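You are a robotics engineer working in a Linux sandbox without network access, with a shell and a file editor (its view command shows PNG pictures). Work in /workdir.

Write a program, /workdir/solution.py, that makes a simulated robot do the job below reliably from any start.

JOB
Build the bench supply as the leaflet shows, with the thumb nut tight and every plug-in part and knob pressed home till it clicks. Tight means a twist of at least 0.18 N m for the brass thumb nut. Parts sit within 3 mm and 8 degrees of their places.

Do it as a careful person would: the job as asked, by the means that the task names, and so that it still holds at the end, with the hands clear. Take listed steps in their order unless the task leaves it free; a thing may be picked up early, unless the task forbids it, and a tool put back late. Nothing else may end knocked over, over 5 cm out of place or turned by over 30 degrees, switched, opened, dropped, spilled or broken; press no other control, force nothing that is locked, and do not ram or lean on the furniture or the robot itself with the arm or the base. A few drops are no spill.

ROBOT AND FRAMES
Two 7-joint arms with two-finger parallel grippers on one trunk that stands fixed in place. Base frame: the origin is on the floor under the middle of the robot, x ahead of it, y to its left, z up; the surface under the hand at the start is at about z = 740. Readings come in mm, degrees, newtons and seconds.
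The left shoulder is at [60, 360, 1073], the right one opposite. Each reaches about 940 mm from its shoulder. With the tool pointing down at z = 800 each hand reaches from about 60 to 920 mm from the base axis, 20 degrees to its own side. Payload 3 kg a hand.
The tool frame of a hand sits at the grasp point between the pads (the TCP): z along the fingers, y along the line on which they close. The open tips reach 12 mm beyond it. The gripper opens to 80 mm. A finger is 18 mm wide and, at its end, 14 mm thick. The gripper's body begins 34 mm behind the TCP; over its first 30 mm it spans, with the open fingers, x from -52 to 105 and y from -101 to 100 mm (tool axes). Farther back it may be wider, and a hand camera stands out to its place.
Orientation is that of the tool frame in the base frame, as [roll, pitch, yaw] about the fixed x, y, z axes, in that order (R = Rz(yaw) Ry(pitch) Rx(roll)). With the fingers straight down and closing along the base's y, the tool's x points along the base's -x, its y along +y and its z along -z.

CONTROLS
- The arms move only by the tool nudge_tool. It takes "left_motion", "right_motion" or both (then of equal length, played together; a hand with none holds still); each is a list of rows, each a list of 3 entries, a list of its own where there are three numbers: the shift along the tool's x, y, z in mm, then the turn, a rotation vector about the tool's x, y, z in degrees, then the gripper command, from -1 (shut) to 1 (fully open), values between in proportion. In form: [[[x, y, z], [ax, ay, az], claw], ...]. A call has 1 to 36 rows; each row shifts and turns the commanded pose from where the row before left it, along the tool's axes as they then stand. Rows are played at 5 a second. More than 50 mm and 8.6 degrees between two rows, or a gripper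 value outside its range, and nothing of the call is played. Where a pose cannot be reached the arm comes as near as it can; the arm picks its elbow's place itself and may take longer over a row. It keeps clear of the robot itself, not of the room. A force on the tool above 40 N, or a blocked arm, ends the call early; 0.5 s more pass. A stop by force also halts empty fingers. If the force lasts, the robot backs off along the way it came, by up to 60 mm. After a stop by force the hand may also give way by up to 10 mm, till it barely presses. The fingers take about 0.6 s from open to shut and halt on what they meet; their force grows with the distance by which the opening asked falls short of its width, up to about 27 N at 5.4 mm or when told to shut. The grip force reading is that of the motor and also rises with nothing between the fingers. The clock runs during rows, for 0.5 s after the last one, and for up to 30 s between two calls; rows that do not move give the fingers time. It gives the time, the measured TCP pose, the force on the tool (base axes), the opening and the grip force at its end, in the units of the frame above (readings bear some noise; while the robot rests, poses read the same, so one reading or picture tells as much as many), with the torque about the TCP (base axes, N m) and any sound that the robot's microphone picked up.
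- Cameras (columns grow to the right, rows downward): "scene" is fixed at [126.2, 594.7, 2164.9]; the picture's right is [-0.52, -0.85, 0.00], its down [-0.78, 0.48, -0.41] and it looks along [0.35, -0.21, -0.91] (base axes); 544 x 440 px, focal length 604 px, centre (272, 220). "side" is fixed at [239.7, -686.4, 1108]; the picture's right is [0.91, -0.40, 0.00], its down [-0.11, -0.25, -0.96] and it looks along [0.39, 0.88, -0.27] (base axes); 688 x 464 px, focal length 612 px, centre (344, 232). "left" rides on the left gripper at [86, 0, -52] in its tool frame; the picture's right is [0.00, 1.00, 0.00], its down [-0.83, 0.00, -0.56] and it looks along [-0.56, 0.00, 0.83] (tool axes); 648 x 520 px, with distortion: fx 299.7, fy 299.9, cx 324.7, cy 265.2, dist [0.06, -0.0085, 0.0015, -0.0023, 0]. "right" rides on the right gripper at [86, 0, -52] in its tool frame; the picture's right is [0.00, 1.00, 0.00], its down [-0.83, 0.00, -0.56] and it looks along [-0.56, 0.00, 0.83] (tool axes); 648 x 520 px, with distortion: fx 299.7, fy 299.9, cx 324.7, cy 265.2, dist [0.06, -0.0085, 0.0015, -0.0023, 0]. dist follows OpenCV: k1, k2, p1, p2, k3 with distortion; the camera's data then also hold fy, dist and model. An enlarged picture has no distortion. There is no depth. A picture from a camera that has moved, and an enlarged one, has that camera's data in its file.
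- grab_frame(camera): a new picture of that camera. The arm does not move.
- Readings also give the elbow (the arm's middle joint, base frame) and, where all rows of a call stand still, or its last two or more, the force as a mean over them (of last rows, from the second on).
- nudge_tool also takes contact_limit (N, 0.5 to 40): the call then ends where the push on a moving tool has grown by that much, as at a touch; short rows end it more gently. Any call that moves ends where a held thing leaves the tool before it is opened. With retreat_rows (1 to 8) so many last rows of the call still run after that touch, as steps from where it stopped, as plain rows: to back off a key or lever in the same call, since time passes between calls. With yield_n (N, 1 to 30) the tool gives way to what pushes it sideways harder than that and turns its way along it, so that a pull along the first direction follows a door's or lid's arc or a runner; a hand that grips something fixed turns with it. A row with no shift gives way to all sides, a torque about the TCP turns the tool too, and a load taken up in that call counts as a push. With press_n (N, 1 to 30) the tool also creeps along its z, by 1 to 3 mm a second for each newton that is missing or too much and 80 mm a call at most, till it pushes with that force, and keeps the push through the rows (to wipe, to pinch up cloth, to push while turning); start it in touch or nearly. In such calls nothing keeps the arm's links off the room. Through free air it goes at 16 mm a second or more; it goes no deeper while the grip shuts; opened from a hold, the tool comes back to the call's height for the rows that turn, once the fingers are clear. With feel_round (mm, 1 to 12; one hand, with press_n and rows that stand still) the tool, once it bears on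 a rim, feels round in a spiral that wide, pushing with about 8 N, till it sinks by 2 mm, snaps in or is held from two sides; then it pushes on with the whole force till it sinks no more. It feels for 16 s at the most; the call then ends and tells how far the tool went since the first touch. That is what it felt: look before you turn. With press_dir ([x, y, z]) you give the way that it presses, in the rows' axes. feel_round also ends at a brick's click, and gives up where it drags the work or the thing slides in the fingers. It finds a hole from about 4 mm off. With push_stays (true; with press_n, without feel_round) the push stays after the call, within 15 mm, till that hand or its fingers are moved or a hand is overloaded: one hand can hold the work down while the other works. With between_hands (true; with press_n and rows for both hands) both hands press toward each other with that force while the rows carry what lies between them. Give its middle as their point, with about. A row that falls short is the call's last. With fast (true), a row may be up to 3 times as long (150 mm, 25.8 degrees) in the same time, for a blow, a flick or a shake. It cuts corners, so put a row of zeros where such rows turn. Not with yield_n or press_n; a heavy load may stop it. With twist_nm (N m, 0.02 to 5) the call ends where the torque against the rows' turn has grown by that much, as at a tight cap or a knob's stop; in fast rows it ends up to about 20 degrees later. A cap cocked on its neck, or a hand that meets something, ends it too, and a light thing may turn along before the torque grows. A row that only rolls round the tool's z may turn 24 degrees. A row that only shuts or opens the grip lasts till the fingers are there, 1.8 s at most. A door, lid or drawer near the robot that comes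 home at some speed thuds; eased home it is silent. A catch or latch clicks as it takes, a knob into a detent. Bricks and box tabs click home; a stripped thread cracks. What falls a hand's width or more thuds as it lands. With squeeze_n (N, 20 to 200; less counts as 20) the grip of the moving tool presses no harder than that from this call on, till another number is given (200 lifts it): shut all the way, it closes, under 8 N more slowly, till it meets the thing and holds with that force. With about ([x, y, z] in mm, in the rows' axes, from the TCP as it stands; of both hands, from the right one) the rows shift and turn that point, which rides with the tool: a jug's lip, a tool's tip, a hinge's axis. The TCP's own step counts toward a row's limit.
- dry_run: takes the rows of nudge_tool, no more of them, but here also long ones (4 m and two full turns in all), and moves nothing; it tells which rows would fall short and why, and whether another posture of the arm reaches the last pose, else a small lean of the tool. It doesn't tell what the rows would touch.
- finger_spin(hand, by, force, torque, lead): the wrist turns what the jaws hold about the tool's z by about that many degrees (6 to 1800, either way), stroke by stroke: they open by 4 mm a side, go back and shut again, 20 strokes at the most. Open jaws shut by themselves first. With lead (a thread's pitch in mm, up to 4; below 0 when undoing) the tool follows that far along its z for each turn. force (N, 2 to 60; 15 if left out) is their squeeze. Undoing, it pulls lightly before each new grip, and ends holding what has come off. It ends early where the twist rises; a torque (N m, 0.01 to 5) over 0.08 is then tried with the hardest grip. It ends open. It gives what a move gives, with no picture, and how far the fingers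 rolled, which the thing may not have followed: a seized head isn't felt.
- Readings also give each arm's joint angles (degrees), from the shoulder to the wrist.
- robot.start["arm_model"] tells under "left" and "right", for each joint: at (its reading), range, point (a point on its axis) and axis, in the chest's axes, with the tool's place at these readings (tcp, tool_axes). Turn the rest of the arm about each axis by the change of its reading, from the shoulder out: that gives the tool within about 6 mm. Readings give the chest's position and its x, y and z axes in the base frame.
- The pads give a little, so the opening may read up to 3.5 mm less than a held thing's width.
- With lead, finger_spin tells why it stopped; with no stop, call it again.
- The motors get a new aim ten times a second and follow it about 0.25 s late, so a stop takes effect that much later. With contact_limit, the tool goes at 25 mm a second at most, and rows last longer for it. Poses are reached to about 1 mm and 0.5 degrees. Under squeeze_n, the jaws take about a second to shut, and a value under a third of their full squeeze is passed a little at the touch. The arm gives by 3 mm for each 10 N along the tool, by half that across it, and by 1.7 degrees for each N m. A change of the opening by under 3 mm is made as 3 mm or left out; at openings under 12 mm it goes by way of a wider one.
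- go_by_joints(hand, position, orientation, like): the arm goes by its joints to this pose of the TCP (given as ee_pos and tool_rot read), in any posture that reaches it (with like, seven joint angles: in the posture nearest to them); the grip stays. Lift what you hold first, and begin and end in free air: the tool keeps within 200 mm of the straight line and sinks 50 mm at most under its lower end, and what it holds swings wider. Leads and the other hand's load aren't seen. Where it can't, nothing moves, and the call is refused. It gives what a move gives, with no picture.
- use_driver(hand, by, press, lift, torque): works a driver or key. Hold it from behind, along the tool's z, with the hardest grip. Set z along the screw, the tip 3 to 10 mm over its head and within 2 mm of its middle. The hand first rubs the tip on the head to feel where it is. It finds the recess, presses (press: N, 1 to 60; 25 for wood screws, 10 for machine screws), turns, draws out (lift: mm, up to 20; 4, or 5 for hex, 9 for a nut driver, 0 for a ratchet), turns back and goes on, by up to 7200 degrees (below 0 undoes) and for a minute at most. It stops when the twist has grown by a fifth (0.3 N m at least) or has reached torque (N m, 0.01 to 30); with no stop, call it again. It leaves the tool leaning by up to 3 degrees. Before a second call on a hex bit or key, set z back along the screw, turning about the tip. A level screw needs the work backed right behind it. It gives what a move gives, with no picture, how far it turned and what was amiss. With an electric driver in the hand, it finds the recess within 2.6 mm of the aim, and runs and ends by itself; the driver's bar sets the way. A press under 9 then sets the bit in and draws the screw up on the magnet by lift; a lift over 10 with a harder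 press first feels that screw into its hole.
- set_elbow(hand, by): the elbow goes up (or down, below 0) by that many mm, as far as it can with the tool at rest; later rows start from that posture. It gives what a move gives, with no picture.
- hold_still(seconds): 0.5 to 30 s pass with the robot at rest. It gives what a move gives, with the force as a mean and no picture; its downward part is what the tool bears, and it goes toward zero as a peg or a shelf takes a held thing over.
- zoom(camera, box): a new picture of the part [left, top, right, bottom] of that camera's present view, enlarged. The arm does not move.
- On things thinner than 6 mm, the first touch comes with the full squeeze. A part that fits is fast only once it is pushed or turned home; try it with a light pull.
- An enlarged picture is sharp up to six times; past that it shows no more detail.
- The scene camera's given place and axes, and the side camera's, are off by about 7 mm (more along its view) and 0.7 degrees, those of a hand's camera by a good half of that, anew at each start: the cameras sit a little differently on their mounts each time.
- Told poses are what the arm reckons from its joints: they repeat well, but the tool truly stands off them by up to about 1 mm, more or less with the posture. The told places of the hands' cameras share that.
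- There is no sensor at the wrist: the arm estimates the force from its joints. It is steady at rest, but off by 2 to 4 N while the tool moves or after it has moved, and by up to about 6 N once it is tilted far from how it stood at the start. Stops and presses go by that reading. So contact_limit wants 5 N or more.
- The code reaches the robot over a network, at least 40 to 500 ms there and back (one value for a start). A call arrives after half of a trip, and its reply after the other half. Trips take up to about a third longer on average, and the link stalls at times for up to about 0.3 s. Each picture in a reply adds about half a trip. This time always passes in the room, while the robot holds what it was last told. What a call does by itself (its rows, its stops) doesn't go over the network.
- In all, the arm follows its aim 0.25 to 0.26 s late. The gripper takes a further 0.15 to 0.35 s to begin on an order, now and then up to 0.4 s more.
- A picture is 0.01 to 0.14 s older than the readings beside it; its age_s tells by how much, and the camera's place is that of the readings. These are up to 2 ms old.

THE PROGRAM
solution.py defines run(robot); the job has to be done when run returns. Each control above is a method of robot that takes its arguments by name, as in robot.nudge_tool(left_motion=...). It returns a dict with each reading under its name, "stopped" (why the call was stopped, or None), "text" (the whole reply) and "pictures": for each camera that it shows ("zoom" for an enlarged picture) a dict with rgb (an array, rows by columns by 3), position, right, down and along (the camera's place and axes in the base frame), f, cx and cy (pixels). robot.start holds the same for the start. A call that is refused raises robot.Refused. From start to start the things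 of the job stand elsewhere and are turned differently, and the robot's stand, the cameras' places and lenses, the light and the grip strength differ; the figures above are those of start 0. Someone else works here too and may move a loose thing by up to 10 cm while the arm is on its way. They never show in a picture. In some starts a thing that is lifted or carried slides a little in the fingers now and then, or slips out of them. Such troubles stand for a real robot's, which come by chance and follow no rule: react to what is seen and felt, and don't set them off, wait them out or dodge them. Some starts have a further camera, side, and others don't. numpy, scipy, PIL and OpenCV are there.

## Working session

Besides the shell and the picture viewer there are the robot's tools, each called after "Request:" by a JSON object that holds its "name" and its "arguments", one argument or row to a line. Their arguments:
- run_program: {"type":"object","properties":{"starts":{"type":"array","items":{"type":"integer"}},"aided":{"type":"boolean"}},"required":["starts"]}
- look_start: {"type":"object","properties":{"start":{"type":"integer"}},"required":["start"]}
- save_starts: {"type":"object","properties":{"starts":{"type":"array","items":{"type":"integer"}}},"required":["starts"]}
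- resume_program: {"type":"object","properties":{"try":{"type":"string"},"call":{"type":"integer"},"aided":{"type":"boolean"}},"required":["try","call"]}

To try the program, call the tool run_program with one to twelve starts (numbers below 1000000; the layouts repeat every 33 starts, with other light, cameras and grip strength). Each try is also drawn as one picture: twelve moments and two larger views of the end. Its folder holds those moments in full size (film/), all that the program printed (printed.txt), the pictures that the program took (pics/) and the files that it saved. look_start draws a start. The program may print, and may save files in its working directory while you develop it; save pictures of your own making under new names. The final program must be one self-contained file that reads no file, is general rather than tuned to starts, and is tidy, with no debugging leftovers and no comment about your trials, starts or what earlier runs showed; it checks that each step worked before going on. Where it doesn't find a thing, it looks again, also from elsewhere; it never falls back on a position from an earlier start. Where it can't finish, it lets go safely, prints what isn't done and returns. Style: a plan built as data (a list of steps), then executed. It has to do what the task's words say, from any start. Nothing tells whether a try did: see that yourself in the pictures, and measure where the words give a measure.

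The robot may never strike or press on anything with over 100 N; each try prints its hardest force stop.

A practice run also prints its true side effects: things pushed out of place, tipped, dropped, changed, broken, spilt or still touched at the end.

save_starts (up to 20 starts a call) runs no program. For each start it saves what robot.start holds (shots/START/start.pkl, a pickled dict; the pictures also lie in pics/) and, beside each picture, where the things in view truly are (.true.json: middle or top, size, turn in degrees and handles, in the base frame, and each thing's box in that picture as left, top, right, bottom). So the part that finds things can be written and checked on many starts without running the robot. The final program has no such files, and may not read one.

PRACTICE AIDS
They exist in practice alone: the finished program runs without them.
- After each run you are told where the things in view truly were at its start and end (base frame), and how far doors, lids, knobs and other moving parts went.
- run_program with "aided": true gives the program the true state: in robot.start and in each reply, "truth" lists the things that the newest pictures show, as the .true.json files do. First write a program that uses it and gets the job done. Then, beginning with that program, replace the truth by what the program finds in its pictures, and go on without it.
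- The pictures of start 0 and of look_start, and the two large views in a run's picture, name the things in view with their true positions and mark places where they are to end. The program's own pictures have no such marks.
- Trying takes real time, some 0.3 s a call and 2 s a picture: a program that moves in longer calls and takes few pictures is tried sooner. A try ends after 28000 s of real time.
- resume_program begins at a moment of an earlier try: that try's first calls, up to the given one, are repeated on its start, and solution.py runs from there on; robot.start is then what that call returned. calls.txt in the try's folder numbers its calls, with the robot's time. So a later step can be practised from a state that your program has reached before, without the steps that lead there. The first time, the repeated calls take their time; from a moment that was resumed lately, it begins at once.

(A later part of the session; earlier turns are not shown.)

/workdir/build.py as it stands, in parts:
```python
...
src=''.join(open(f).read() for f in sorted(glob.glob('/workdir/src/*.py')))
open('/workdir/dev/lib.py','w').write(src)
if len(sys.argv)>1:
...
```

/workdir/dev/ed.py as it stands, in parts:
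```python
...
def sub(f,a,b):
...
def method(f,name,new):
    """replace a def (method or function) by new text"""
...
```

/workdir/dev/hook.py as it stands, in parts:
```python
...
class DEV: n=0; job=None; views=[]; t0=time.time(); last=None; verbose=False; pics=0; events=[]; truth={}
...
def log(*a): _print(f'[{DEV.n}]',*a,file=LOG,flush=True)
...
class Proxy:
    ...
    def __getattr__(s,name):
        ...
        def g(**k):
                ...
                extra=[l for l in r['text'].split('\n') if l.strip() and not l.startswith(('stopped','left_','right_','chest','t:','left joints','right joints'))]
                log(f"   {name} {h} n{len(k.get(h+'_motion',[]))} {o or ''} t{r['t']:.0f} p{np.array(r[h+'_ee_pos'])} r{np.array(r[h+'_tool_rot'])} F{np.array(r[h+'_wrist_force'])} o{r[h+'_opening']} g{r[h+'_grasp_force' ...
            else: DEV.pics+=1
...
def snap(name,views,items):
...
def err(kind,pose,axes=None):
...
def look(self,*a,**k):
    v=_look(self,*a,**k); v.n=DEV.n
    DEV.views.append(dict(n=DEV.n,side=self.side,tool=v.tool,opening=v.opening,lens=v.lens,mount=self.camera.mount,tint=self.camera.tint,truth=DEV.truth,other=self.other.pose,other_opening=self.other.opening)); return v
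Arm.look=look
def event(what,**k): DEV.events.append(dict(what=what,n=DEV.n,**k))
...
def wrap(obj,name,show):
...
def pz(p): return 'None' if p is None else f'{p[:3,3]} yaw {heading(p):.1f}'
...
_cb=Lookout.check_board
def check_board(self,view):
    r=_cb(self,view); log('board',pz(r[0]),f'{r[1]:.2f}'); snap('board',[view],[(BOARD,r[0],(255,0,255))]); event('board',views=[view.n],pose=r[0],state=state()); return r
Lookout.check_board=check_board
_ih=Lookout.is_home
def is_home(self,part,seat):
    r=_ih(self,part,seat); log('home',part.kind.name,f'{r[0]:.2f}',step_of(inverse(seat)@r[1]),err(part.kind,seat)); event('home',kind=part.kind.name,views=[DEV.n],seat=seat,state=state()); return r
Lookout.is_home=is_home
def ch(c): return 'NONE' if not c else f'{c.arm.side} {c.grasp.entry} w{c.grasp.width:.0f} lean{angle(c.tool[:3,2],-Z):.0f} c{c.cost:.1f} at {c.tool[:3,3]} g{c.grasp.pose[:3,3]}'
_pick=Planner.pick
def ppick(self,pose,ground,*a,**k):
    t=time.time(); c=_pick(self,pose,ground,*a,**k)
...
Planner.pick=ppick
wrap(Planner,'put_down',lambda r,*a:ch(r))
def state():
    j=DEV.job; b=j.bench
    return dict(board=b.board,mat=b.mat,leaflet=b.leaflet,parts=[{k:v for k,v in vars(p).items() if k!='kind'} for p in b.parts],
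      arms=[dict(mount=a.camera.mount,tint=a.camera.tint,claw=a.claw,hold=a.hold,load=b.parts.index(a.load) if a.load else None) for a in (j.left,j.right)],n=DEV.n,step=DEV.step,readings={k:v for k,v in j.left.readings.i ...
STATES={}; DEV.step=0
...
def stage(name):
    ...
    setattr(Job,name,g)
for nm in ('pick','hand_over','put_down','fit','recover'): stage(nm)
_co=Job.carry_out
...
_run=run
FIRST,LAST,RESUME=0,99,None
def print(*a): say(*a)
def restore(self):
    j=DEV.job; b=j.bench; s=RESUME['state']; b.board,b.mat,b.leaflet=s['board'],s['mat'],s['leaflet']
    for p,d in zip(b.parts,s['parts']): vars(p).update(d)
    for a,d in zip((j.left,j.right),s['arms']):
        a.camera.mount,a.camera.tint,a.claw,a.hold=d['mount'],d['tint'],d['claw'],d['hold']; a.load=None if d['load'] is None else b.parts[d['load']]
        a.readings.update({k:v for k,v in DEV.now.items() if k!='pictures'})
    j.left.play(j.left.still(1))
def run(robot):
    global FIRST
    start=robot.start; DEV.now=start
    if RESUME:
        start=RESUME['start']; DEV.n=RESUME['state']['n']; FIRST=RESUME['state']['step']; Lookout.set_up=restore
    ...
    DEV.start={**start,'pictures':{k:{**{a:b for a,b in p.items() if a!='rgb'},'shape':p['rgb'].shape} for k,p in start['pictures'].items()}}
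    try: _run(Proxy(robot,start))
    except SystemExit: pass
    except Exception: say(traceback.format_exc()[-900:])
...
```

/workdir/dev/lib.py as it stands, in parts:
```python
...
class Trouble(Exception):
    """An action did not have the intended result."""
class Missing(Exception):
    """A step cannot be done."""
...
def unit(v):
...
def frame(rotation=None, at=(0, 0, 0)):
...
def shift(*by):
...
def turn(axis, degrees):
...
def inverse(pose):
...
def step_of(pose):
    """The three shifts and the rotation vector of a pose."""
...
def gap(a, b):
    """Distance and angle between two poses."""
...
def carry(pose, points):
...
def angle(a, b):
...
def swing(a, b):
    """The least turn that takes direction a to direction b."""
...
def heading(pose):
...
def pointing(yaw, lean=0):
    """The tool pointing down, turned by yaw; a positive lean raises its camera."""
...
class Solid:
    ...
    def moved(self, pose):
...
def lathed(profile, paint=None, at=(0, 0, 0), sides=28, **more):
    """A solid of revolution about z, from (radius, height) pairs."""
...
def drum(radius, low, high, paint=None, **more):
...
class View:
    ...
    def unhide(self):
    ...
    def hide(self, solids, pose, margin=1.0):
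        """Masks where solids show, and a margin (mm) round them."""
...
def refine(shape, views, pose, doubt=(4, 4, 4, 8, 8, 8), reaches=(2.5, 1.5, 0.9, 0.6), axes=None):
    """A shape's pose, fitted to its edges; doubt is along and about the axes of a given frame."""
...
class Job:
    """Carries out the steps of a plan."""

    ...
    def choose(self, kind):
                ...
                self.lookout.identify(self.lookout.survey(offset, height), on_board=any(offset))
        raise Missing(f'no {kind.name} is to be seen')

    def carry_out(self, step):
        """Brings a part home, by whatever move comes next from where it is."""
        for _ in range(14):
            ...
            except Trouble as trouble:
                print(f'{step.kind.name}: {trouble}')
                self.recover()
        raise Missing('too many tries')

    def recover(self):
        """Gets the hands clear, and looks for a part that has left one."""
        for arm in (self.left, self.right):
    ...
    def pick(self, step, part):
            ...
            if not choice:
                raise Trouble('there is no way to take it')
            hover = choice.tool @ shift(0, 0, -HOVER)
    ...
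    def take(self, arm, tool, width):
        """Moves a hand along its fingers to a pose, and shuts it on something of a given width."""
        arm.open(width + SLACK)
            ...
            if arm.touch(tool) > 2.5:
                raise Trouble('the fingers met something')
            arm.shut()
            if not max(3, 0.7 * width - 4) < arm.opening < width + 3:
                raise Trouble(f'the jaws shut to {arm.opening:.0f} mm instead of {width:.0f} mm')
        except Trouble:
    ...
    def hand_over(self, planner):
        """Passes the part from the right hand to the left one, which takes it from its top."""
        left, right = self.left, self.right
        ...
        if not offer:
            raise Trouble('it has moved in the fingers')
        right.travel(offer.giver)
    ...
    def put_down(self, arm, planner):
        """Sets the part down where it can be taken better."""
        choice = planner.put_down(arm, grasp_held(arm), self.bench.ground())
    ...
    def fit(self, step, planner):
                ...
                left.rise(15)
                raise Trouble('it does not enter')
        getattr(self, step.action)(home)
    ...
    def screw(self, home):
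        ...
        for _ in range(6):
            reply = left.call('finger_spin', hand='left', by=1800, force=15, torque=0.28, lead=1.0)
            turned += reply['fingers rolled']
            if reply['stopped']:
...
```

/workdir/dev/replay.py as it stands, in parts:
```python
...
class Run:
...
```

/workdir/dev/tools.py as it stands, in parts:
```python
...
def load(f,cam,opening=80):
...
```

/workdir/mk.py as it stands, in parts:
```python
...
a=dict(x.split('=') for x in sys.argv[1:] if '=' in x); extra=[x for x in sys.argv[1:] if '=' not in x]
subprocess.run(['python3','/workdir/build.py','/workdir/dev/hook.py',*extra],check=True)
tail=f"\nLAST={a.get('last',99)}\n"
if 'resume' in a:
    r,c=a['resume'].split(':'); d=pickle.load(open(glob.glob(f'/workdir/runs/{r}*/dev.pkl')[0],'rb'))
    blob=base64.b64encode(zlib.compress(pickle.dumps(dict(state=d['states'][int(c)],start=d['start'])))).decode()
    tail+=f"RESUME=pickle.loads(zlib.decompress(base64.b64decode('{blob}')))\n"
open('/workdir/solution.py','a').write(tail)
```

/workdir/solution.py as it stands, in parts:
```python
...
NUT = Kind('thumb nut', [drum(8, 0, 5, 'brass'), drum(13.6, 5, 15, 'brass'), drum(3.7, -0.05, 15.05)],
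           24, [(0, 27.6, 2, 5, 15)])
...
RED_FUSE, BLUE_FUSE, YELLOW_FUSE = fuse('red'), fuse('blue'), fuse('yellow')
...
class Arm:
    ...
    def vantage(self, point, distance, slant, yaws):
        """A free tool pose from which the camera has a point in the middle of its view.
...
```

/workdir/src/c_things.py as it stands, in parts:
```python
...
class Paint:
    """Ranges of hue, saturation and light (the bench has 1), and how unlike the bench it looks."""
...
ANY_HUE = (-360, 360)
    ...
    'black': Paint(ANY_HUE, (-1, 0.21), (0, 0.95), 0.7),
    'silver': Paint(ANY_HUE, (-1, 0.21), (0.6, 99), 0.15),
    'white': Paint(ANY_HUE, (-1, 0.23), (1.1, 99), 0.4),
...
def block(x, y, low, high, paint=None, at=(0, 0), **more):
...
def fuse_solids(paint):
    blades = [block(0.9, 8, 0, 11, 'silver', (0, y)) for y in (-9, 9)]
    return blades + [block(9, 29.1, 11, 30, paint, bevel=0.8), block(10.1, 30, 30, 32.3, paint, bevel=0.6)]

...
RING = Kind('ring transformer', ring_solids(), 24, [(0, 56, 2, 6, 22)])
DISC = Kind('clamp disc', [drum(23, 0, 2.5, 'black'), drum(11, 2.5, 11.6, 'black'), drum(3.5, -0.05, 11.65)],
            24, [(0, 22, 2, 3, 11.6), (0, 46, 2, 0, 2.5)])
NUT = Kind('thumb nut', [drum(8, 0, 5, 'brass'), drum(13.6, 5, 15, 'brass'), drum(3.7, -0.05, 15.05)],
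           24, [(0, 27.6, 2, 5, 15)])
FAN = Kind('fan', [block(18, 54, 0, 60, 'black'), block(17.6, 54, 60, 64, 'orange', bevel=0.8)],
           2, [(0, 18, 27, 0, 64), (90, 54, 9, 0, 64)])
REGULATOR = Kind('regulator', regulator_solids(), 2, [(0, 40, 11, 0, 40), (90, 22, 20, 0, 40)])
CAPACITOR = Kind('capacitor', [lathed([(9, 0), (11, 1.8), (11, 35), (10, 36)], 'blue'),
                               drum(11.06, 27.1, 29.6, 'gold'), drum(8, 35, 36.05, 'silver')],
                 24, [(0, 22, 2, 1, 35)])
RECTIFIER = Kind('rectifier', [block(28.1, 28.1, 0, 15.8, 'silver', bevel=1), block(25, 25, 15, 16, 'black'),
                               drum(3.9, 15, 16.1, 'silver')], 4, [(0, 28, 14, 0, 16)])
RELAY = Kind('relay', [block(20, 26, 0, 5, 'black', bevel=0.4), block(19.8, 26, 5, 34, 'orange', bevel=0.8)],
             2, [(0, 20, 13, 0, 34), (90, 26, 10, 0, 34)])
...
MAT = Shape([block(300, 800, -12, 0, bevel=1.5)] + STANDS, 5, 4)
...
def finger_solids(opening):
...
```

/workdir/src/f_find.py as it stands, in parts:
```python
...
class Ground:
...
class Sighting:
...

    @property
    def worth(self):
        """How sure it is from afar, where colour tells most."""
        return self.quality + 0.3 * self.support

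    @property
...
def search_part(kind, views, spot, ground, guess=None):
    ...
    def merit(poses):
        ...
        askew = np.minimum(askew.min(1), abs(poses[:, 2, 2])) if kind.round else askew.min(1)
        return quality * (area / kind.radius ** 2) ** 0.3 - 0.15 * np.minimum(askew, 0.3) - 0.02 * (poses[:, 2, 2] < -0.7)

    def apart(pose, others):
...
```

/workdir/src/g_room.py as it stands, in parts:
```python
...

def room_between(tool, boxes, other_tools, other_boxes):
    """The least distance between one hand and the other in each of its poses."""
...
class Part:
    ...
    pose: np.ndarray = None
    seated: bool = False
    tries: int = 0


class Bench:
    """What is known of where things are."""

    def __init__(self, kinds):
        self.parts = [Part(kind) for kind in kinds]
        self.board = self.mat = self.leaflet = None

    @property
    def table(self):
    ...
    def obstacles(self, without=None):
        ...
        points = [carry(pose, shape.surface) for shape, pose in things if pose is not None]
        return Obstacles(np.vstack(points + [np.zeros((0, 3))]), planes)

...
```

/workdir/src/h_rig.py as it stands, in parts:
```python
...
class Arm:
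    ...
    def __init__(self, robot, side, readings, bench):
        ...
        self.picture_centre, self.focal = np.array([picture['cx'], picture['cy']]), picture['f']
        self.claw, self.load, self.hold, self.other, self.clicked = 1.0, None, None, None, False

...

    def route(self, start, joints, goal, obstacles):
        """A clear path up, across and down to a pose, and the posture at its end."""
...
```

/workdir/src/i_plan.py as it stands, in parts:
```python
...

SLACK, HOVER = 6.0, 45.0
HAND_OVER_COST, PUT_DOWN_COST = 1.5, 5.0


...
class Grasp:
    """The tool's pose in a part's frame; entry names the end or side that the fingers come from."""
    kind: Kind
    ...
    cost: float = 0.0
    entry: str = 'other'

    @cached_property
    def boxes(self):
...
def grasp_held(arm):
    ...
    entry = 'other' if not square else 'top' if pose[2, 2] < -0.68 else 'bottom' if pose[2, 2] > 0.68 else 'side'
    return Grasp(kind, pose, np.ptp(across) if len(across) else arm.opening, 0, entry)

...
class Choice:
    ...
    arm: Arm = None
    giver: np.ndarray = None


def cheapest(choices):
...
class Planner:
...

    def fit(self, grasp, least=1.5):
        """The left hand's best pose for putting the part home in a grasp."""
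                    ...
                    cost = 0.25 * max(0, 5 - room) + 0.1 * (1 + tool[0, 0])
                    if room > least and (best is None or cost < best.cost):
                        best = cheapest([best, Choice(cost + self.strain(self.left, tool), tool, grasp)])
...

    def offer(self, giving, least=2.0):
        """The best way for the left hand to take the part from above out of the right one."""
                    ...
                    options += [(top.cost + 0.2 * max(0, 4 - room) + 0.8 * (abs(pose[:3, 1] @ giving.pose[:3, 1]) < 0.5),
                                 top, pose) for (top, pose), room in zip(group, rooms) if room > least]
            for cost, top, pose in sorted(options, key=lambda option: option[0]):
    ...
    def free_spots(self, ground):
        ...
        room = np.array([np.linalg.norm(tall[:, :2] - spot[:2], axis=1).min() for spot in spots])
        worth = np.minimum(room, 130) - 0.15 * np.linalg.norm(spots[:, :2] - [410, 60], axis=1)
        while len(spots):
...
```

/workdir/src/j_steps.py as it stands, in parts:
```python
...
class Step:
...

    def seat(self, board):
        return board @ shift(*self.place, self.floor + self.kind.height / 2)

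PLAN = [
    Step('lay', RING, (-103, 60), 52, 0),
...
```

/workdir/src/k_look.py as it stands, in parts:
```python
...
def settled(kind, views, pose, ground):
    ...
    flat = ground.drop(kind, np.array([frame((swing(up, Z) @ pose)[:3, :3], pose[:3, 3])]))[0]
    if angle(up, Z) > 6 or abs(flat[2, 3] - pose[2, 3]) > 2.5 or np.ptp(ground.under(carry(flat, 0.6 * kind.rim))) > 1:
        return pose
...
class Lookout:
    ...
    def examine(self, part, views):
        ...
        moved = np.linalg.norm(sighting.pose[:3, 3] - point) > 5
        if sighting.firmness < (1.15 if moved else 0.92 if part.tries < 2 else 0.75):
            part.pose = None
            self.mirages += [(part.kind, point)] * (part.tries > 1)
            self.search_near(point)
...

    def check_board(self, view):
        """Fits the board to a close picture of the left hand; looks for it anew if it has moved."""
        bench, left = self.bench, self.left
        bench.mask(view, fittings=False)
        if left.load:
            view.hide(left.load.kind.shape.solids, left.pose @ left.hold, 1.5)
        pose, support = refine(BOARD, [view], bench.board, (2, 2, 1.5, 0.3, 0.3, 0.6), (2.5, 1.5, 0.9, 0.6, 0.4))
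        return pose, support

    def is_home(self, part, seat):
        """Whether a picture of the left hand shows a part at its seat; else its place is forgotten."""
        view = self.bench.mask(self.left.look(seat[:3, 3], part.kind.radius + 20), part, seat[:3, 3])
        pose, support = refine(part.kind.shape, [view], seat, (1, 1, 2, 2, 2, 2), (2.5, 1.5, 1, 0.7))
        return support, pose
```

```bash
cd /workdir; cat > dev/t.py <<'E'
import sys; sys.path.insert(0,'/workdir/dev')
from ed import *
f='src/c_things.py'
sub(f,"""    blades = [block(0.9, 8, 0, 11, 'silver', (0, y)) for y in (-9, 9)]
    return blades + [block(9, 29.1, 11, 30, paint, bevel=0.8), block(10.1, 30, 30, 32.3, paint, bevel=0.6)]""",
"""    blades = [block(0.9, 8, 0, 11.2, 'silver', (0, y)) for y in (-9, 9)]
    return blades + [block(9.2, 29.4, 11.2, 30.2, paint, bevel=0.8), block(10.4, 30.4, 30.2, 32.3, paint, bevel=0.6)]""")
sub(f,"[drum(23, 0, 2.5, 'black'), drum(11, 2.5, 11.6, 'black'), drum(3.5, -0.05, 11.65)]","[drum(23.05, 0, 2.3, 'black'), drum(11.1, 2.3, 11.3, 'black'), drum(3.5, -0.05, 11.35)]")
sub(f,"[(0, 22, 2, 3, 11.6), (0, 46, 2, 0, 2.5)]","[(0, 22, 2, 3, 11.3), (0, 46, 2, 0, 2.3)]")
sub(f,"[drum(8, 0, 5, 'brass'), drum(13.6, 5, 15, 'brass'),","[drum(8, 0, 4.4, 'brass'), drum(13.3, 4.4, 15, 'brass'),")
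sub(f,"[block(18, 54, 0, 60, 'black'), block(17.6, 54, 60, 64, 'orange', bevel=0.8)]","[block(17.7, 53.9, 0, 59.6, 'black'), block(17.5, 54.1, 59.6, 63.9, 'orange', bevel=0.8)]")
sub(f,"""[lathed([(9, 0), (11, 1.8), (11, 35), (10, 36)], 'blue'),
                               drum(11.06, 27.1, 29.6, 'gold'), drum(8, 35, 36.05, 'silver')]""","""[lathed([(10.2, 0), (11, 0.9), (11, 35.1), (10, 36.1)], 'blue'),
                               drum(11.06, 27.05, 29.7, 'gold'), drum(7.9, 35, 36.15, 'silver')]""")
sub(f,"""[block(28.1, 28.1, 0, 15.8, 'silver', bevel=1), block(25, 25, 15, 16, 'black'),
                               drum(3.9, 15, 16.1, 'silver')]""","""[block(28.25, 28.25, 0, 16, 'silver', bevel=1), block(24.9, 24.9, 15, 16.2, 'grey'),
                               drum(4, 15, 16.3, 'silver')]""")
sub(f,"[block(20, 26, 0, 5, 'black', bevel=0.4), block(19.8, 26, 5, 34, 'orange', bevel=0.8)]","[block(20, 26, 0, 4.8, 'black', bevel=0.4), block(20, 26, 4.8, 33.9, 'orange', bevel=0.8)]")
sub(f,"    'silver': Paint(","    'grey': Paint(ANY_HUE, (-1, 0.21), (0, 1.5), 0.7),\n    'silver': Paint(")

f='src/f_find.py'
sub(f,"""        return quality * (area / kind.radius ** 2) ** 0.3 - 0.15 * np.minimum(askew, 0.3) - 0.02 * (poses[:, 2, 2] < -0.7)
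""","""        unusual = 0.15 * np.minimum(askew, 0.3) + 0.08 * (poses[:, 2, 2] < -0.7)
        return quality * (area / kind.radius ** 2) ** 0.3 - unusual
""")

f='src/g_room.py'
sub(f,"""    seated: bool = False
    tries: int = 0
""","""    seated: bool = False
    setbacks: int = 0
""")
sub(f,'''    """What is known of where things are."""''','''    """What is known of where things are. snags are points where the fingers met something."""''')
sub(f,"        self.board = self.mat = self.leaflet = None\n","        self.board = self.mat = self.leaflet = None\n        self.snags = np.zeros((0, 3))\n")
sub(f,"np.vstack(points + [np.zeros((0, 3))])","np.vstack(points + [self.snags])")
method(f,'ground','''
    def ground(self, parts=None):
        """The bench with some of the parts on it: the seated ones unless others are given."""
        parts = [part for part in self.parts if part.seated] if parts is None else parts
        things = [(BOARD.solids, self.board), (MAT.solids, self.mat)]
        return Ground(self.table, things + [(part.kind.shape.solids, part.pose) for part in parts])
''')
sub(f,"""def room_between(""",'''def on_fingertips(tool, point):
    """A tool's pose, shifted so that the lowest of its shut fingertips lies at a point."""
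    return frame(tool[:3, :3], point) @ shift(9 * np.clip(10 * tool[2, 0], -1, 1), 0, -TIP)


def room_between(''')

f='src/i_plan.py'
sub(f,'''    """The tool's pose in a part's frame; entry names the end or side that the fingers come from."""''',
'''    """The tool's pose in a part's frame.

    entry names the end or side that the fingers come from; doubt is how far off (mm) the pose may be."""''')
sub(f,"    entry: str = 'other'\n","    entry: str = 'other'\n    doubt: float = 1.2\n")
sub(f,"else arm.opening, 0, entry)","else arm.opening, 0, entry, 0)")
sub(f,"def fit(self, grasp, least=1.5):","def fit(self, grasp):")
sub(f,"if room > least and (best is None","if room > 0.3 + grasp.doubt and (best is None")
sub(f,"def offer(self, giving, least=2.0):","def offer(self, giving):")
sub(f,"in zip(group, rooms) if room > least]","in zip(group, rooms) if room > 0.8 + giving.doubt]")
sub(f,"    giver: np.ndarray = None\n","    giver: np.ndarray = None\n    pull: np.ndarray = None\n")
s=open(f).read()
s+='''
    def drag(self, pose, heaps):
        """How to pull a part that can't be taken into the open, with the shut fingertips on its top."""
        points = carry(pose, self.kind.shape.surface)
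        middle = points.mean(0)
        middle[2] = points[np.linalg.norm((points - middle)[:, :2], axis=1) < 9, 2].max(initial=middle[2])
        compass = np.array([turn(Z, yaw)[:3, 0] for yaw in range(0, 360, 20)])
        round_about = np.vstack([compass * (self.kind.radius + out) for out in (0, 8, 18)])
        pulls = []
        for pull in np.vstack([30 * compass, 55 * compass]):
            path = heaps.drop(self.kind, np.array([shift(share * pull) @ pose for share in np.linspace(0, 1, 12)]))
            end = path[-1, :3, 3]
            crowding = (abs(heaps.under(end + round_about) - heaps.under(end)) > 2).mean()
            pulls.append((np.ptp(path[:, 2, 3]) / 20 + (path[:, 2, 3].max() - path[0, 2, 3]) / 3 + 4 * crowding
                          + np.linalg.norm(end[:2] - [500, 200]) / 100, pull))
        near, boxes = self.obstacles.near(middle, 240), hand_boxes(0, 0)
        for _, pull in sorted(pulls, key=lambda pair: pair[0])[:8]:
            choices = []
            for lean, yaw, ahead in itertools.product((0, 20, 40, -20), range(0, 360, 30), (0, 6)):
                tool = on_fingertips(pointing(yaw, lean), middle + ahead * unit(pull))
                if all(near.room(shift(share * pull) @ tool, boxes) > 0.8 for share in (0, 0.5, 1)):
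                    choices += [Choice(abs(lean) / 20 + ahead / 6 + self.strain(arm, tool)
                                       + self.strain(arm, shift(pull) @ tool), tool, arm=arm, pull=pull)
                                for arm in (self.left, self.right)]
            if choices and cheapest(choices).cost < np.inf:
                return cheapest(choices)
        return None
'''
open(f,'w').write(s)

f='src/k_look.py'
sub(f,"angle(up, Z) > 6 or abs(flat[2, 3] - pose[2, 3]) > 2.5 or","angle(up, Z) > 8 or abs(flat[2, 3] - pose[2, 3]) > 3 or")
sub(f,"0.92 if part.tries < 2 else 0.75","0.92 if part.setbacks < 2 else 0.75")
sub(f,"* (part.tries > 1)","* (part.setbacks > 0)")
method(f,'gauge','''
    def gauge(self, arm, spread, view=None):
        """Measures how a hand holds its part; hold is None if the part can't be made out."""
        kind, guess = arm.load.kind, arm.pose @ arm.hold
        views = [self.bench.mask(view or arm.look(guess[:3, 3], kind.radius + 15), at=guess[:3, 3])]
        sighting = search_held(kind, views, guess, arm.pose, spread)
        if sighting.support < 0.85:
            wider = search_held(kind, views, guess, arm.pose, (6, 1, 6, 8, 25, 8))
            sighting = wider if wider.support > sighting.support + 0.08 else sighting
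        arm.hold, arm.unsure = inverse(arm.pose) @ sighting.pose, sighting.support < 0.6
        if arm.unsure:
            raise Trouble('it is not in the fingers as it should be')
''')
sub(f,"; hold is None if the part can't be made out",", and looks more widely if it has slid")
method(f,'check_board','''
    def check_board(self, view):
        """Fits the board to a close picture of the left hand; looks for it anew if it has moved."""
        pose, support = refine(BOARD, [self.past_load(view)], self.bench.board, (2, 2, 1.5, 0.3, 0.3, 0.6),
                               (2.5, 1.5, 0.9, 0.6, 0.4))
        if support < 0.6:
            self.find_board_again()
            raise Trouble('the board has moved')
        self.bench.move_board(pose)

    def past_load(self, view):
        """A picture of the left hand, masked for a look at the board."""
        self.bench.mask(view, fittings=False)
        if self.left.load:
            view.hide(self.left.load.kind.shape.solids, view.tool @ self.left.hold, 1.5)
        return view

    def find_board_again(self):
        bench = self.bench
        self.left.rise(60)
        view = self.overlook(self.left, *(bench.board[:2, 3] - [130, 0]))
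        view.unhide()
        pose, support = find_board([view], bench.board[2, 3])
        if support > 0.4:
            bench.move_board(pose)
            bench.move_board(refine(BOARD, [self.past_load(view)], pose, (3, 3, 0.5, 0.2, 0.2, 1))[0])
''')
method(f,'is_home','''
    def is_home(self, part, seat):
        """Whether a picture of the left hand shows a part at its seat. Notes where it is."""
        view = self.bench.mask(self.left.look(seat[:3, 3], part.kind.radius + 20), part, seat[:3, 3])
        part.pose, support = refine(part.kind.shape, [view], seat, (1, 1, 2, 2, 2, 2), (2.5, 1.5, 1, 0.7))
        return support > 0.5 and gap(part.pose, seat)[0] < 2.5 and angle(part.pose[:3, 2], Z) < 7
''')
f='src/h_rig.py'
sub(f,"self.claw, self.load, self.hold, self.other, self.clicked = 1.0, None, None, None, False","self.load = self.hold = self.other = None\n        self.claw, self.unsure, self.clicked = 1.0, False, False")
method(f,'press','''
    def press(self, force, seconds=0, rows=(), **options):
        """Pushes straight down, for a time or through some rows; gives the reply."""
        down = self.pose[:3, :3].T @ -Z
        return self.play([*rows, *self.still(int(5 * seconds))], press_n=force, press_dir=down.tolist(), **options)
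''')
E
python3 dev/t.py; cat > src/l_job.py <<'E'


# ---------------------------------------------------------------- doing the job

class Job:
    """Carries out the steps of a plan."""

    def __init__(self, robot, plan):
        readings, self.bench = dict(robot.start), Bench([step.kind for step in plan])
        self.left, self.right = (Arm(robot, side, readings, self.bench) for side in ('left', 'right'))
        self.left.other, self.right.other = self.right, self.left
        self.lookout = Lookout(self.bench, self.left, self.right)

    def planner(self, step, part):
        return Planner(self.left, self.right, step, step.seat(self.bench.board), self.bench.obstacles(part))

    def holder(self):
        return self.left if self.left.load else self.right if self.right.load else None

    def set_up(self):
        for _ in range(3):
            try:
                return self.lookout.set_up()
            except Trouble as trouble:
                print(f'Setting up: {trouble}')
                self.recover()
        raise Missing('the bench cannot be made out')

    def choose(self, kind):
        """A loose part of a kind, the handiest one; it is looked for if none is known."""
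        for offset, height in (((0, 0), 345), ((40, -60), 280), ((-40, 40), 280), (None, None)):
            parts = [part for part in self.bench.placed() if part.kind is kind and not part.seated]
            if parts:
                return min(parts, key=lambda part: (part.setbacks, np.linalg.norm(part.pose[:2, 3] - STAGE)))
            if offset:
                self.lookout.identify(self.lookout.survey(offset, height), on_board=any(offset))
        raise Missing(f'no {kind.name} is to be seen')

    def carry_out(self, step):
        """Brings a part home, by whatever move comes next from where it is."""
        for _ in range(24):
            arm, part = self.holder(), None
            try:
                part = arm.load if arm else self.choose(step.kind)
                planner = self.planner(step, part)
                if arm is None:
                    self.pick(part, planner)
                elif arm.unsure:
                    self.lookout.search_near(self.let_go(arm, planner))
                elif arm is self.left and planner.fit(grasp_held(arm)):
                    return self.fit(step, planner)
                elif arm is self.right and planner.offer(grasp_held(arm)):
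                    self.hand_over(planner)
                else:
                    self.put_down(arm, planner)
            except Trouble as trouble:
                print(f'{step.kind.name}: {trouble}')
                if part:
                    part.setbacks += 1
                self.recover()
        raise Missing('too many tries')

    def recover(self):
        """Gets the hands clear, and looks for a part that has left one."""
        for arm in (self.left, self.right):
            with suppress(Trouble):
                arm.play(arm.still(2))
                point = arm.pose[:3, 3]
                lost = arm.load and arm.opening < 3
                if lost:
                    arm.load, arm.unsure = None, False
                if self.bench.obstacles().room(arm.pose, arm.boxes(), 15) < 15:
                    arm.rise(50)
                if lost:
                    self.lookout.search_near(np.r_[point[:2], self.bench.table + 15])

    def finish(self, step):
        """Lets go of what is still held in a step, and takes the hands out of the way."""
        arm = self.holder()
        with suppress(Trouble):
            if arm:
                self.let_go(arm, self.planner(step, arm.load))
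        for arm in (self.left, self.right):
            with suppress(Trouble):
                arm.park()

    def pick(self, part, planner):
        """Looks at a loose part from close by and takes it, or else pulls it into the open."""
        lookout, ground = self.lookout, self.bench.ground()
        choice = planner.pick(part.pose, ground)
        arm = choice.arm if choice else lookout.nearest(part.pose[:3, 3])
        arm.other.park()
        views = lookout.inspect(arm, part, heading(choice.tool) + 180 if choice else arm.bearing(part.pose[:3, 3]))
        for again in range(4):
            if views:
                views = lookout.examine(part, views[-2:])
            choice = planner.pick(part.pose, ground)
            if not choice:
                return self.drag(part, planner)
            hover = choice.tool @ shift(0, 0, -HOVER)
            if again and choice.arm is arm and max(gap(arm.pose, hover)) < 20:
                break
            arm = choice.arm
            arm.other.park()
            arm.open(choice.grasp.width + SLACK + 10)
            arm.travel(hover)
            views.append(arm.look(part.pose[:3, 3], part.kind.radius + 25))
        self.take(arm, choice.tool, choice.grasp.width)
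        arm.load, arm.hold, part.pose = part, inverse(arm.pose) @ part.pose, None
        self.bench.snags = self.bench.snags[:0]
        arm.rise(HOVER)
        lookout.gauge(arm, (2, 0.4, 2, 1, 6, 1) if choice.grasp.entry != 'other' else (3, 1, 3, 12, 12, 8))

    def drag(self, part, planner):
        choice = planner.drag(part.pose, self.bench.ground(self.bench.placed(part)))
        self.bench.snags = self.bench.snags[:0]
        if not choice:
            raise Trouble('there is no way to take it')
        arm = choice.arm
        arm.other.park()
        arm.shut()
        arm.travel(choice.tool @ shift(0, 0, -HOVER))
        arm.follow([choice.tool @ shift(0, 0, -15)])
        arm.touch(shift(0, 0, -3) @ choice.tool, 6)
        start = arm.pose
        arm.press(7, rows=rows_through(start, [shift(choice.pull) @ start], arm.claw, (4, 2)))
        part.pose = shift((arm.pose - start)[:3, 3]) @ part.pose
        arm.back_off(HOVER)

    def take(self, arm, tool, width):
        """Moves a hand along its fingers to a pose, and shuts it on something of a given width."""
        arm.open(width + SLACK)
        arm.line_up(tool @ shift(0, 0, -24), tool[:3, 2], 0.6)
        try:
            if arm.touch(tool) > 2.5:
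                if not arm.other.load:
                    tips = [(0, side * (arm.opening / 2 + 7), TIP) for side in (-1, 1)]
                    self.bench.snags = np.vstack([self.bench.snags, carry(arm.pose, tips)])
                raise Trouble('the fingers met something')
            arm.shut()
            if not max(3, 0.7 * width - 4) < arm.opening < width + 3:
                raise Trouble(f'the jaws shut to {arm.opening:.0f} mm instead of {width:.0f} mm')
        except Trouble:
            arm.open(width + SLACK)
            arm.back_off(HOVER)
            raise

    def hand_over(self, planner):
        """Passes the part from the right hand to the left one, which takes it from its top."""
        left, right = self.left, self.right
        offer = planner.offer(grasp_held(right))
        left.park()
        right.travel(offer.giver)
        self.lookout.gauge(right, (2, 0.4, 2, 1, 6, 1))
        offer = planner.offer(grasp_held(right))
        if not offer:
            raise Trouble('it has moved in the fingers')
        right.travel(offer.giver)
        left.open(offer.grasp.width + SLACK)
        left.travel(offer.tool @ shift(0, 0, -HOVER))
        guess = right.pose @ right.hold
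        view = self.bench.mask(left.look(guess[:3, 3], planner.kind.radius + 12), at=guess[:3, 3])
        view.hide(finger_solids(right.opening), right.pose, 1.5)
        seen = search_held(planner.kind, [view], guess, left.pose, [1.5] * 6)
        if seen.support < 0.6 or gap(seen.pose, guess)[0] > 3:
            raise Trouble('it has moved in the fingers')
        self.take(left, seen.pose @ offer.grasp.pose, offer.grasp.width)
        left.load, left.hold, right.load = right.load, inverse(left.pose) @ seen.pose, None
        right.open(right.opening + SLACK + 2)
        right.back_off(HOVER)
        right.park()
        self.lookout.gauge(left, (1.5, 0.4, 1.5, 1, 3, 1))

    def put_down(self, arm, planner):
        """Sets the part down where it can be taken better."""
        choice = planner.put_down(arm, grasp_held(arm), self.bench.ground())
        if not choice:
            return self.lookout.search_near(self.let_go(arm, planner))
        arm.other.park()
        arm.travel(shift(0, 0, 30) @ choice.tool)
        arm.touch(choice.tool, 6)
        part = arm.load
        part.pose = arm.pose @ arm.hold
        arm.release(arm.opening + SLACK + 2)

    def let_go(self, arm, planner):
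        """Lowers what a hand holds onto a free spot by touch, and gives that spot."""
        spot = next(planner.free_spots(self.bench.ground()))
        tool = shift(spot + (TIP + 2) * Z) @ pointing(0)
        arm.other.park()
        arm.travel(shift(0, 0, 2 * planner.kind.radius + 20) @ tool)
        arm.touch(tool, 6)
        arm.release(arm.opening + 20)
        return spot + 15 * Z

    def fit(self, step, planner):
        """Lines the part up over its place, puts it home and checks that it is there."""
        left, bench, lookout, part = self.left, self.bench, self.lookout, self.left.load
        self.right.park()
        choice = planner.fit(grasp_held(left))
        way = inverse(step.seat(bench.board)) @ choice.tool @ left.hold
        for height in (max(step.travel + 12, 65), step.travel + 12):
            aim = shift(0, 0, height) @ step.seat(bench.board) @ way @ inverse(left.hold)
            if height > step.travel + 12 or gap(left.pose, aim)[0] > 70:
                left.travel(aim)
            else:
                left.follow([aim], contact_limit=10)
            view = left.look()
            lookout.gauge(left, (1.5, 0.3, 1.5, 0.7, 3, 0.7), view)
            lookout.check_board(view)
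            seat = step.seat(bench.board) @ way
            home = seat @ inverse(left.hold)
            if max(gap(home, choice.tool)) > 5 or not planner.fit(grasp_held(left)):
                raise Trouble('it has moved in the fingers')
        left.line_up(shift(0, 0, step.travel + 2.5) @ home, -Z, 0.25)
        left.clicked = False
        if left.touch(home, 7) > step.travel - 1 and not left.clicked:
            left.press(12, 1, feel_round=3)
        getattr(self, step.action)(step, seat, choice.grasp.width + SLACK)
        if not lookout.is_home(part, seat) and not (step.action == 'press' and left.clicked):
            raise Trouble('it is not at its place')
        part.pose, part.seated = seat, True

    def height_over(self, seat):
        """How far the part in the left hand is from its seat."""
        return gap(self.left.pose @ self.left.hold, seat)[0]

    def lay(self, step, seat, opening):
        if self.height_over(seat) > 1.5:
            self.left.press(8, 1)
        if self.height_over(seat) > 3:
            self.withdraw(step)
        self.left.release(opening)

    def press(self, step, seat, opening):
        """Presses the part in with the grip, and then with the fingertips, till it clicks."""
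        left, part = self.left, self.left.load
        for force in (22, 30):
            if not left.clicked:
                left.press(force, 2)
        if not left.clicked:
            self.lookout.gauge(left, (1.5, 0.3, 3, 0.7, 4, 0.7))
            if self.height_over(seat) > step.travel - 0.8:
                self.withdraw(step)
        left.release(opening)
        if not left.clicked:
            part.pose = seat
            top = on_fingertips(left.pose, carry(seat, Z * step.kind.height / 2))
            left.shut()
            left.follow([shift(0, 0, step.travel + 8) @ top])
            left.touch(top)
            left.press(30, 2)
            if not left.clicked:
                left.touch(shift(0, 0, -14) @ left.pose, 8)
            left.rise(HOVER)
            if not left.clicked:
                raise Trouble('it does not click')

    def screw(self, step, seat, opening):
        """Spins the nut down its bolt till the twist has risen well past what is asked."""
        left, part = self.left, self.left.load
        left.press(6, 1)
        if self.height_over(seat) > step.travel - 2:
            self.withdraw(step)
        home, start, turned = seat @ inverse(left.hold), left.pose[2, 3], 0
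        left.load, part.pose = None, seat
        for _ in range(6):
            reply = left.call('finger_spin', hand='left', by=1800, force=15, torque=0.28, lead=PITCH)
            turned += reply['fingers rolled']
            if reply['stopped']:
                break
            height = max(start - PITCH * turned / 360, home[2, 3])
            left.line_up(frame((swing(left.pose[:3, 2], -Z) @ left.pose)[:3, :3], [*home[:2, 3], height]), -Z, 0.5)
        left.release(max(opening, left.opening))
        if 'torque asked' not in str(reply['stopped']):
            raise Trouble('it does not get tight')

    def withdraw(self, step):
        self.left.rise(step.travel + 10)
        raise Trouble('it does not enter')


def run(robot):
    job, left_to_do = Job(robot, PLAN), list(PLAN)
    try:
        job.set_up()
        while left_to_do:
            job.carry_out(left_to_do[0])
            left_to_do.pop(0)
    except Missing as reason:
        print(f'Stopped, as {reason}. Not done:', ', '.join(step.kind.name for step in left_to_do))
    job.finish((left_to_do or PLAN)[0])
E
cat > dev/t.py <<'E'
import sys; sys.path.insert(0,'/workdir/dev')
from ed import *
sub('src/j_steps.py',"    def seat(self, board):","    @property\n    def travel(self):\n        return self.mouth - self.floor\n\n    def seat(self, board):")
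sub('src/j_steps.py',"PLAN = [","PITCH = 1.0\nPLAN = [")
sub('src/i_plan.py',"SLACK, HOVER = 6.0, 45.0\n","SLACK, HOVER = 6.0, 45.0\nSTAGE = np.array([410, 60])\n")
sub('src/i_plan.py',"spots[:, :2] - [410, 60]","spots[:, :2] - STAGE")
sub('src/h_rig.py',"    def route(self,",'''    def release(self, width):
        """Opens the jaws and draws the hand back."""
        self.load, self.unsure = None, False
        self.open(width)
        self.back_off(HOVER)

    def route(self,''')
f='dev/hook.py'
method(f,'check_board','''
def check_board(self,view):
    before=self.bench.board; st=state(); r=refine(BOARD,[self.past_load(view)],before,(2,2,1.5,.3,.3,.6),(2.5,1.5,.9,.6,.4))
    log('board',pz(r[0]),f'{r[1]:.2f}'); event('board',views=[view.n],pose=r[0],state=st)
    if r[1]<0.75: snap('board',[view],[(BOARD,r[0],(255,0,255))])
    return _cb(self,view)
''')
method(f,'is_home','''
def is_home(self,part,seat):
    r=_ih(self,part,seat); s=refine(part.kind.shape,[self.bench.mask(DEV.last,part,seat[:3,3])],seat,(1,1,2,2,2,2),(2.5,1.5,1,.7))[1]
    log('home',part.kind.name,r,f'{s:.2f}',step_of(inverse(seat)@part.pose),err(part.kind,seat)); event('home',kind=part.kind.name,views=[DEV.n],seat=seat,state=state())
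    snap('home_'+part.kind.name,[DEV.last],[(part.kind.shape,seat,(255,0,255))]); return r
''')
sub(f,"v.n=DEV.n\n","v.n=DEV.n; DEV.last=v\n")
sub(f,"for nm in ('pick','hand_over','put_down','fit','recover'): stage(nm)","for nm in ('pick','hand_over','put_down','fit','recover','drag','let_go','finish'): stage(nm)")
sub(f,"F{np.array(r[h+'_wrist_force'])} o","F{np.array(r[h+'_wrist_force'])}{' M'+str(r[h+'_moment']) if name=='finger_spin' or 'twist_nm' in k else ''} o")
sub(f,"wrap(Planner,'put_down',lambda r,*a:ch(r))","wrap(Planner,'put_down',lambda r,*a:ch(r))\nwrap(Planner,'drag',lambda r,*a:r and f'{r.arm.side} {r.pull} lean{angle(r.tool[:3,2],-Z):.0f}')")
sub(f,"    for p,d in zip(b.parts,s['parts']): vars(p).update(d)\n","    for p,d in zip(b.parts,s['parts']): vars(p).update(d)\n")
E
python3 dev/t.py; grep -n "== pick blue" runs/012_start0/log.txt | head -2; grep -n "== pick thumb" runs/012_start1/log.txt | head -1; python3 build.py; grep -h "^\[[0-9]*\] part" runs/012_*/log.txt | awk -F'moved \\[' '{split($2,a," "); if (a[1]+0>6) print FILENAME, $0}' | cut -c1-150
```

```text
896:[651] == pick blue fuse real 1626s
906:[655] == pick blue fuse real 1631s
97:[88] == pick thumb nut real 195s
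- [61] part ring transformer 0.67/0.88 at [744.6 605.9 766.7] moved [38.  49.4] err[-0.4  0.9  0.7] tilt 0.6/0
- [295] part rectifier 0.56/0.99 at [362.9  56.  747.8] moved [ 10.8 175.9] err[-0.1  0.  -0.2] tilt 1.7/0
- [337] part rectifier 0.67/0.98 at [361.6  55.1 748.8] moved [ 11.3 179.2] err[0.6 0.1 0.8] tilt 1.3/0
- [224] part regulator 0.63/0.94 at [362.3 121.3 750.6] moved [38.9 14.6] err[ 0.3  0.3 -0.4] tilt 90.2/90
- [299] part rectifier 0.66/0.98 at [364.6 100.7 747.8] moved [ 10.7 121. ] err[ 0.6 -0.3 -0.2] tilt 1.7/0
- [332] part rectifier 0.67/0.93 at [361.8 100.3 747.5] moved [ 10.6 120.1] err[-0.2  0.3 -0.5] tilt 1.2/0
- [349] part rectifier 0.73/0.96 at [356.6  98.7 747.5] moved [ 15.3 121.3] err[ 0.6 -0.3 -0.5] tilt 1.5/0
```

```bash
cd /workdir; cat > dev/t.py <<'E'
import sys; sys.path.insert(0,'/workdir/dev')
from ed import *
sub('src/l_job.py',"left.touch(shift(0, 0, -14) @ left.pose, 8)","left.touch(shift(0, 0, -14) @ left.pose, 34)")
s=open('mk.py').read(); i=s.index("if 'resume' in a:")
s=s[:i]+'''if 'resume' in a:
    R=[]
    for x in a['resume'].split(','):
        r,c=x.split(':'); d=pickle.load(open(glob.glob(f'/workdir/runs/{r}*/dev.pkl')[0],'rb')); R.append(dict(state=d['states'][int(c)],start=d['start']))
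    blob=base64.b64encode(zlib.compress(pickle.dumps(R))).decode()
    tail+=f"RESUMES=pickle.loads(zlib.decompress(base64.b64decode('{blob}')))\\n"
open('/workdir/solution.py','a').write(tail)
'''
open('mk.py','w').write(s)
f='dev/hook.py'
sub(f,"FIRST,LAST,RESUME=0,99,None","FIRST,LAST,RESUME,RESUMES=0,99,None,[]")
sub(f,"    global FIRST\n    start=robot.start; DEV.now=start\n","""    global FIRST,RESUME
    start=robot.start; DEV.now=start
    if start.get('t',1)>0:
        near=lambda r:sum(np.linalg.norm(np.subtract(r['state']['readings'][k],start[k])) for k in ('left_ee_pos','right_ee_pos')) if 'left_ee_pos' in start else 0
        RESUME=min(RESUMES,key=near)
""")
sub(f,"        a.readings.update({k:v for k,v in DEV.now.items() if k!='pictures'})\n","        a.readings.update(s['readings']); a.unsure=d.get('unsure',False)\n")
sub(f,"claw=a.claw,hold=a.hold,","claw=a.claw,hold=a.hold,unsure=a.unsure,")
sub(f,"    try: _run(Proxy(robot,start))\n","    P=Proxy(robot,start)\n    try:\n        _run(P)\n        if FINAL: final_look()\n")
sub(f,"def restore(self):","""FINAL=True
def final_look():
    j=DEV.job; b=j.bench; out=[]
    for yaw in (0,70):
        j.left.travel(j.left.vantage(b.board[:3,3],270,30,[yaw])); v=j.left.look(b.board[:3,3],165); out.append(v)
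        cv2.imwrite(f'final{yaw}.jpg',(255*(v.rgb/255.)**.7).astype(np.uint8)[::-1,::-1,::-1])
    event('final',views=[v.n for v in out],state=state()); j.left.park()
def restore(self):""")
E
python3 dev/t.py; python3 - <<'E'
import pickle
for r,c in (('012_start0',651),('012_start1',88)):
    d=pickle.load(open(f'/workdir/runs/{r}/dev.pkl','rb')); print(list(d['states'][c].keys()))
E
sed -n 649,653p runs/012_start0/calls.txt | cut -c1-150; sed -n 87,89p runs/012_start1/calls.txt | cut -c1-150; python3 mk.py resume=012_start0:651,012_start1:88; python3 -c "import ast;ast.parse(open('solution.py').read())"
cd dev; cat > t.py <<'E'
from replay import *
for name,c,k in (('012_start0',655,BLUE_FUSE),('012_start1',92,NUT)):
    r=Run(name); c=min(n for n in r.states if n>=c); st=r.states[c]; j=r.job(st); part=j.choose(k); step=PLAN[st['step']]; P=j.planner(step,part)
    t=time.time(); print(part.pose[:3,3],P.pick(part.pose,j.bench.ground())); d=P.drag(part.pose,j.bench.ground(j.bench.placed(part))); print(d.cost,d.arm.side,d.pull,d.tool,time.time()-t)
E
python3 t.py
```

```text
['board', 'mat', 'leaflet', 'parts', 'arms', 'n', 'step', 'readings']
['board', 'mat', 'leaflet', 'parts', 'arms', 'n', 'step', 'readings']
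649 1659.2 s nudge_tool
650 1660.3 s nudge_tool
651 1660.4 s zoom
652 1666.8 s nudge_tool
653 1667.0 s zoom
87 205.0 s nudge_tool
88 205.3 s zoom
89 211.5 s nudge_tool
[472.85 186.84 745.26] None
0.0 right [-22.98  19.28   0.  ] [[ -1.     0.     0.   471.5 ]
 [  0.     1.     0.   190.08]
 [ -0.     0.    -1.   762.18]
 [  0.     0.     0.     1.  ]] 3.2487969398498535
[584.32 501.46 757.33] None
0.0 left [ 42.13 -35.35   0.  ] [[ -1.     0.     0.   584.41]
 [  0.     1.     0.   501.48]
 [ -0.     0.    -1.   777.87]
 [  0.     0.     0.     1.  ]] 2.713925838470459
```

```bash
cd /workdir; cat > dev/t.py <<'E'
import sys; sys.path.insert(0,'/workdir/dev')
from ed import *
sub('mk.py',"start=d['start']))\n","""start=d['start']))
        zooms={v['n'] for v in d['views']}; c=int(c)
        while c in zooms: c-=1
        R[-1]['state']['n']=c; print('resume',r,'at call',c)
""")
E
python3 dev/t.py; python3 mk.py resume=012_start0:651,012_start1:88
```

```text
resume 012_start0 at call 650
resume 012_start1 at call 87
```

Request:
{"name": "resume_program", "arguments": {
  "try": "012_start0",
  "call": 650,
  "aided": true
}}

```text
start 0: the program ran to its end; ended at 2309 s after 246 calls; force stops 0; side effects: none; picture: runs/013_start0/film.png
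truly, at the start (base frame, mm): supply chassis middle [616.0, 244.0, 786.0], turned -90.0 degrees; ring transformer middle [762.0, 639.0, 766.0], turned -91.0 degrees; clamp disc middle [507.0, 661.0, 753.0], turned -36.0 degrees; brass thumb nut middle [673.0, 688.0, 747.0], turned -153.0 degrees; finned regulator middle [746.0, 296.0, 763.0], turned 84.0 degrees; finned regulator middle [442.0, -42.0, 751.0], turned -120.0 degrees; fan cassette middle [671.0, -48.0, 761.0], turned 102.0 degrees; square rectifier middle [839.0, 561.0, 748.0], turned 34.0 degrees; blue capacitor middle [577.0, 635.0, 763.0], turned 113.0 degrees; blue capacitor middle [435.0, 622.0, 751.0], turned -53.0 degrees; blue capacitor middle [614.0, 587.0, 763.0], turned 114.0 degrees; blue capacitor middle [655.0, 486.0, 763.0], turned -127.0 degrees; orange relay middle [819.0, -51.0, 750.0], turned -4.0 degrees; orange relay middle [793.0, -188.0, 750.0], turned 136.0 degrees; red blade fuse middle [487.0, 514.0, 755.0], turned -180.0 degrees; blue blade fuse middle [472.0, 187.0, 745.0], turned -68.0 degrees
truly, at the end (base frame, mm): supply chassis middle [616.0, 245.0, 786.0], turned -90.0 degrees; ring transformer middle [676.0, 348.0, 782.0], turned -28.0 degrees; clamp disc middle [675.0, 347.0, 802.0], turned -116.0 degrees; brass thumb nut middle [676.0, 348.0, 815.0], turned -173.0 degrees; finned regulator middle [676.0, 200.0, 788.0], turned 90.0 degrees; finned regulator middle [676.0, 265.0, 788.0], turned 90.0 degrees; fan cassette middle [676.0, 133.0, 800.0], turned -90.0 degrees; square rectifier middle [609.0, 363.0, 776.0], turned 90.0 degrees; blue capacitor middle [614.0, 236.0, 786.0], turned -13.0 degrees; blue capacitor middle [614.0, 277.0, 786.0], turned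 98.0 degrees; blue capacitor middle [614.0, 196.0, 787.0], turned -64.0 degrees; blue capacitor middle [614.0, 316.0, 786.0], turned -65.0 degrees; orange relay middle [610.0, 119.0, 785.0], turned -90.0 degrees; orange relay middle [610.0, 158.0, 785.0], turned -90.0 degrees; red blade fuse middle [552.0, 366.0, 786.0], turned -90.0 degrees; blue blade fuse middle [382.0, 55.0, 745.0], turned 180.0 degrees
[886] Stopped, as too many tries. Not done: blue fuse, yellow fuse, terminal, terminal, red knob, white knob
[896] real 1731s, 50 pictures
```

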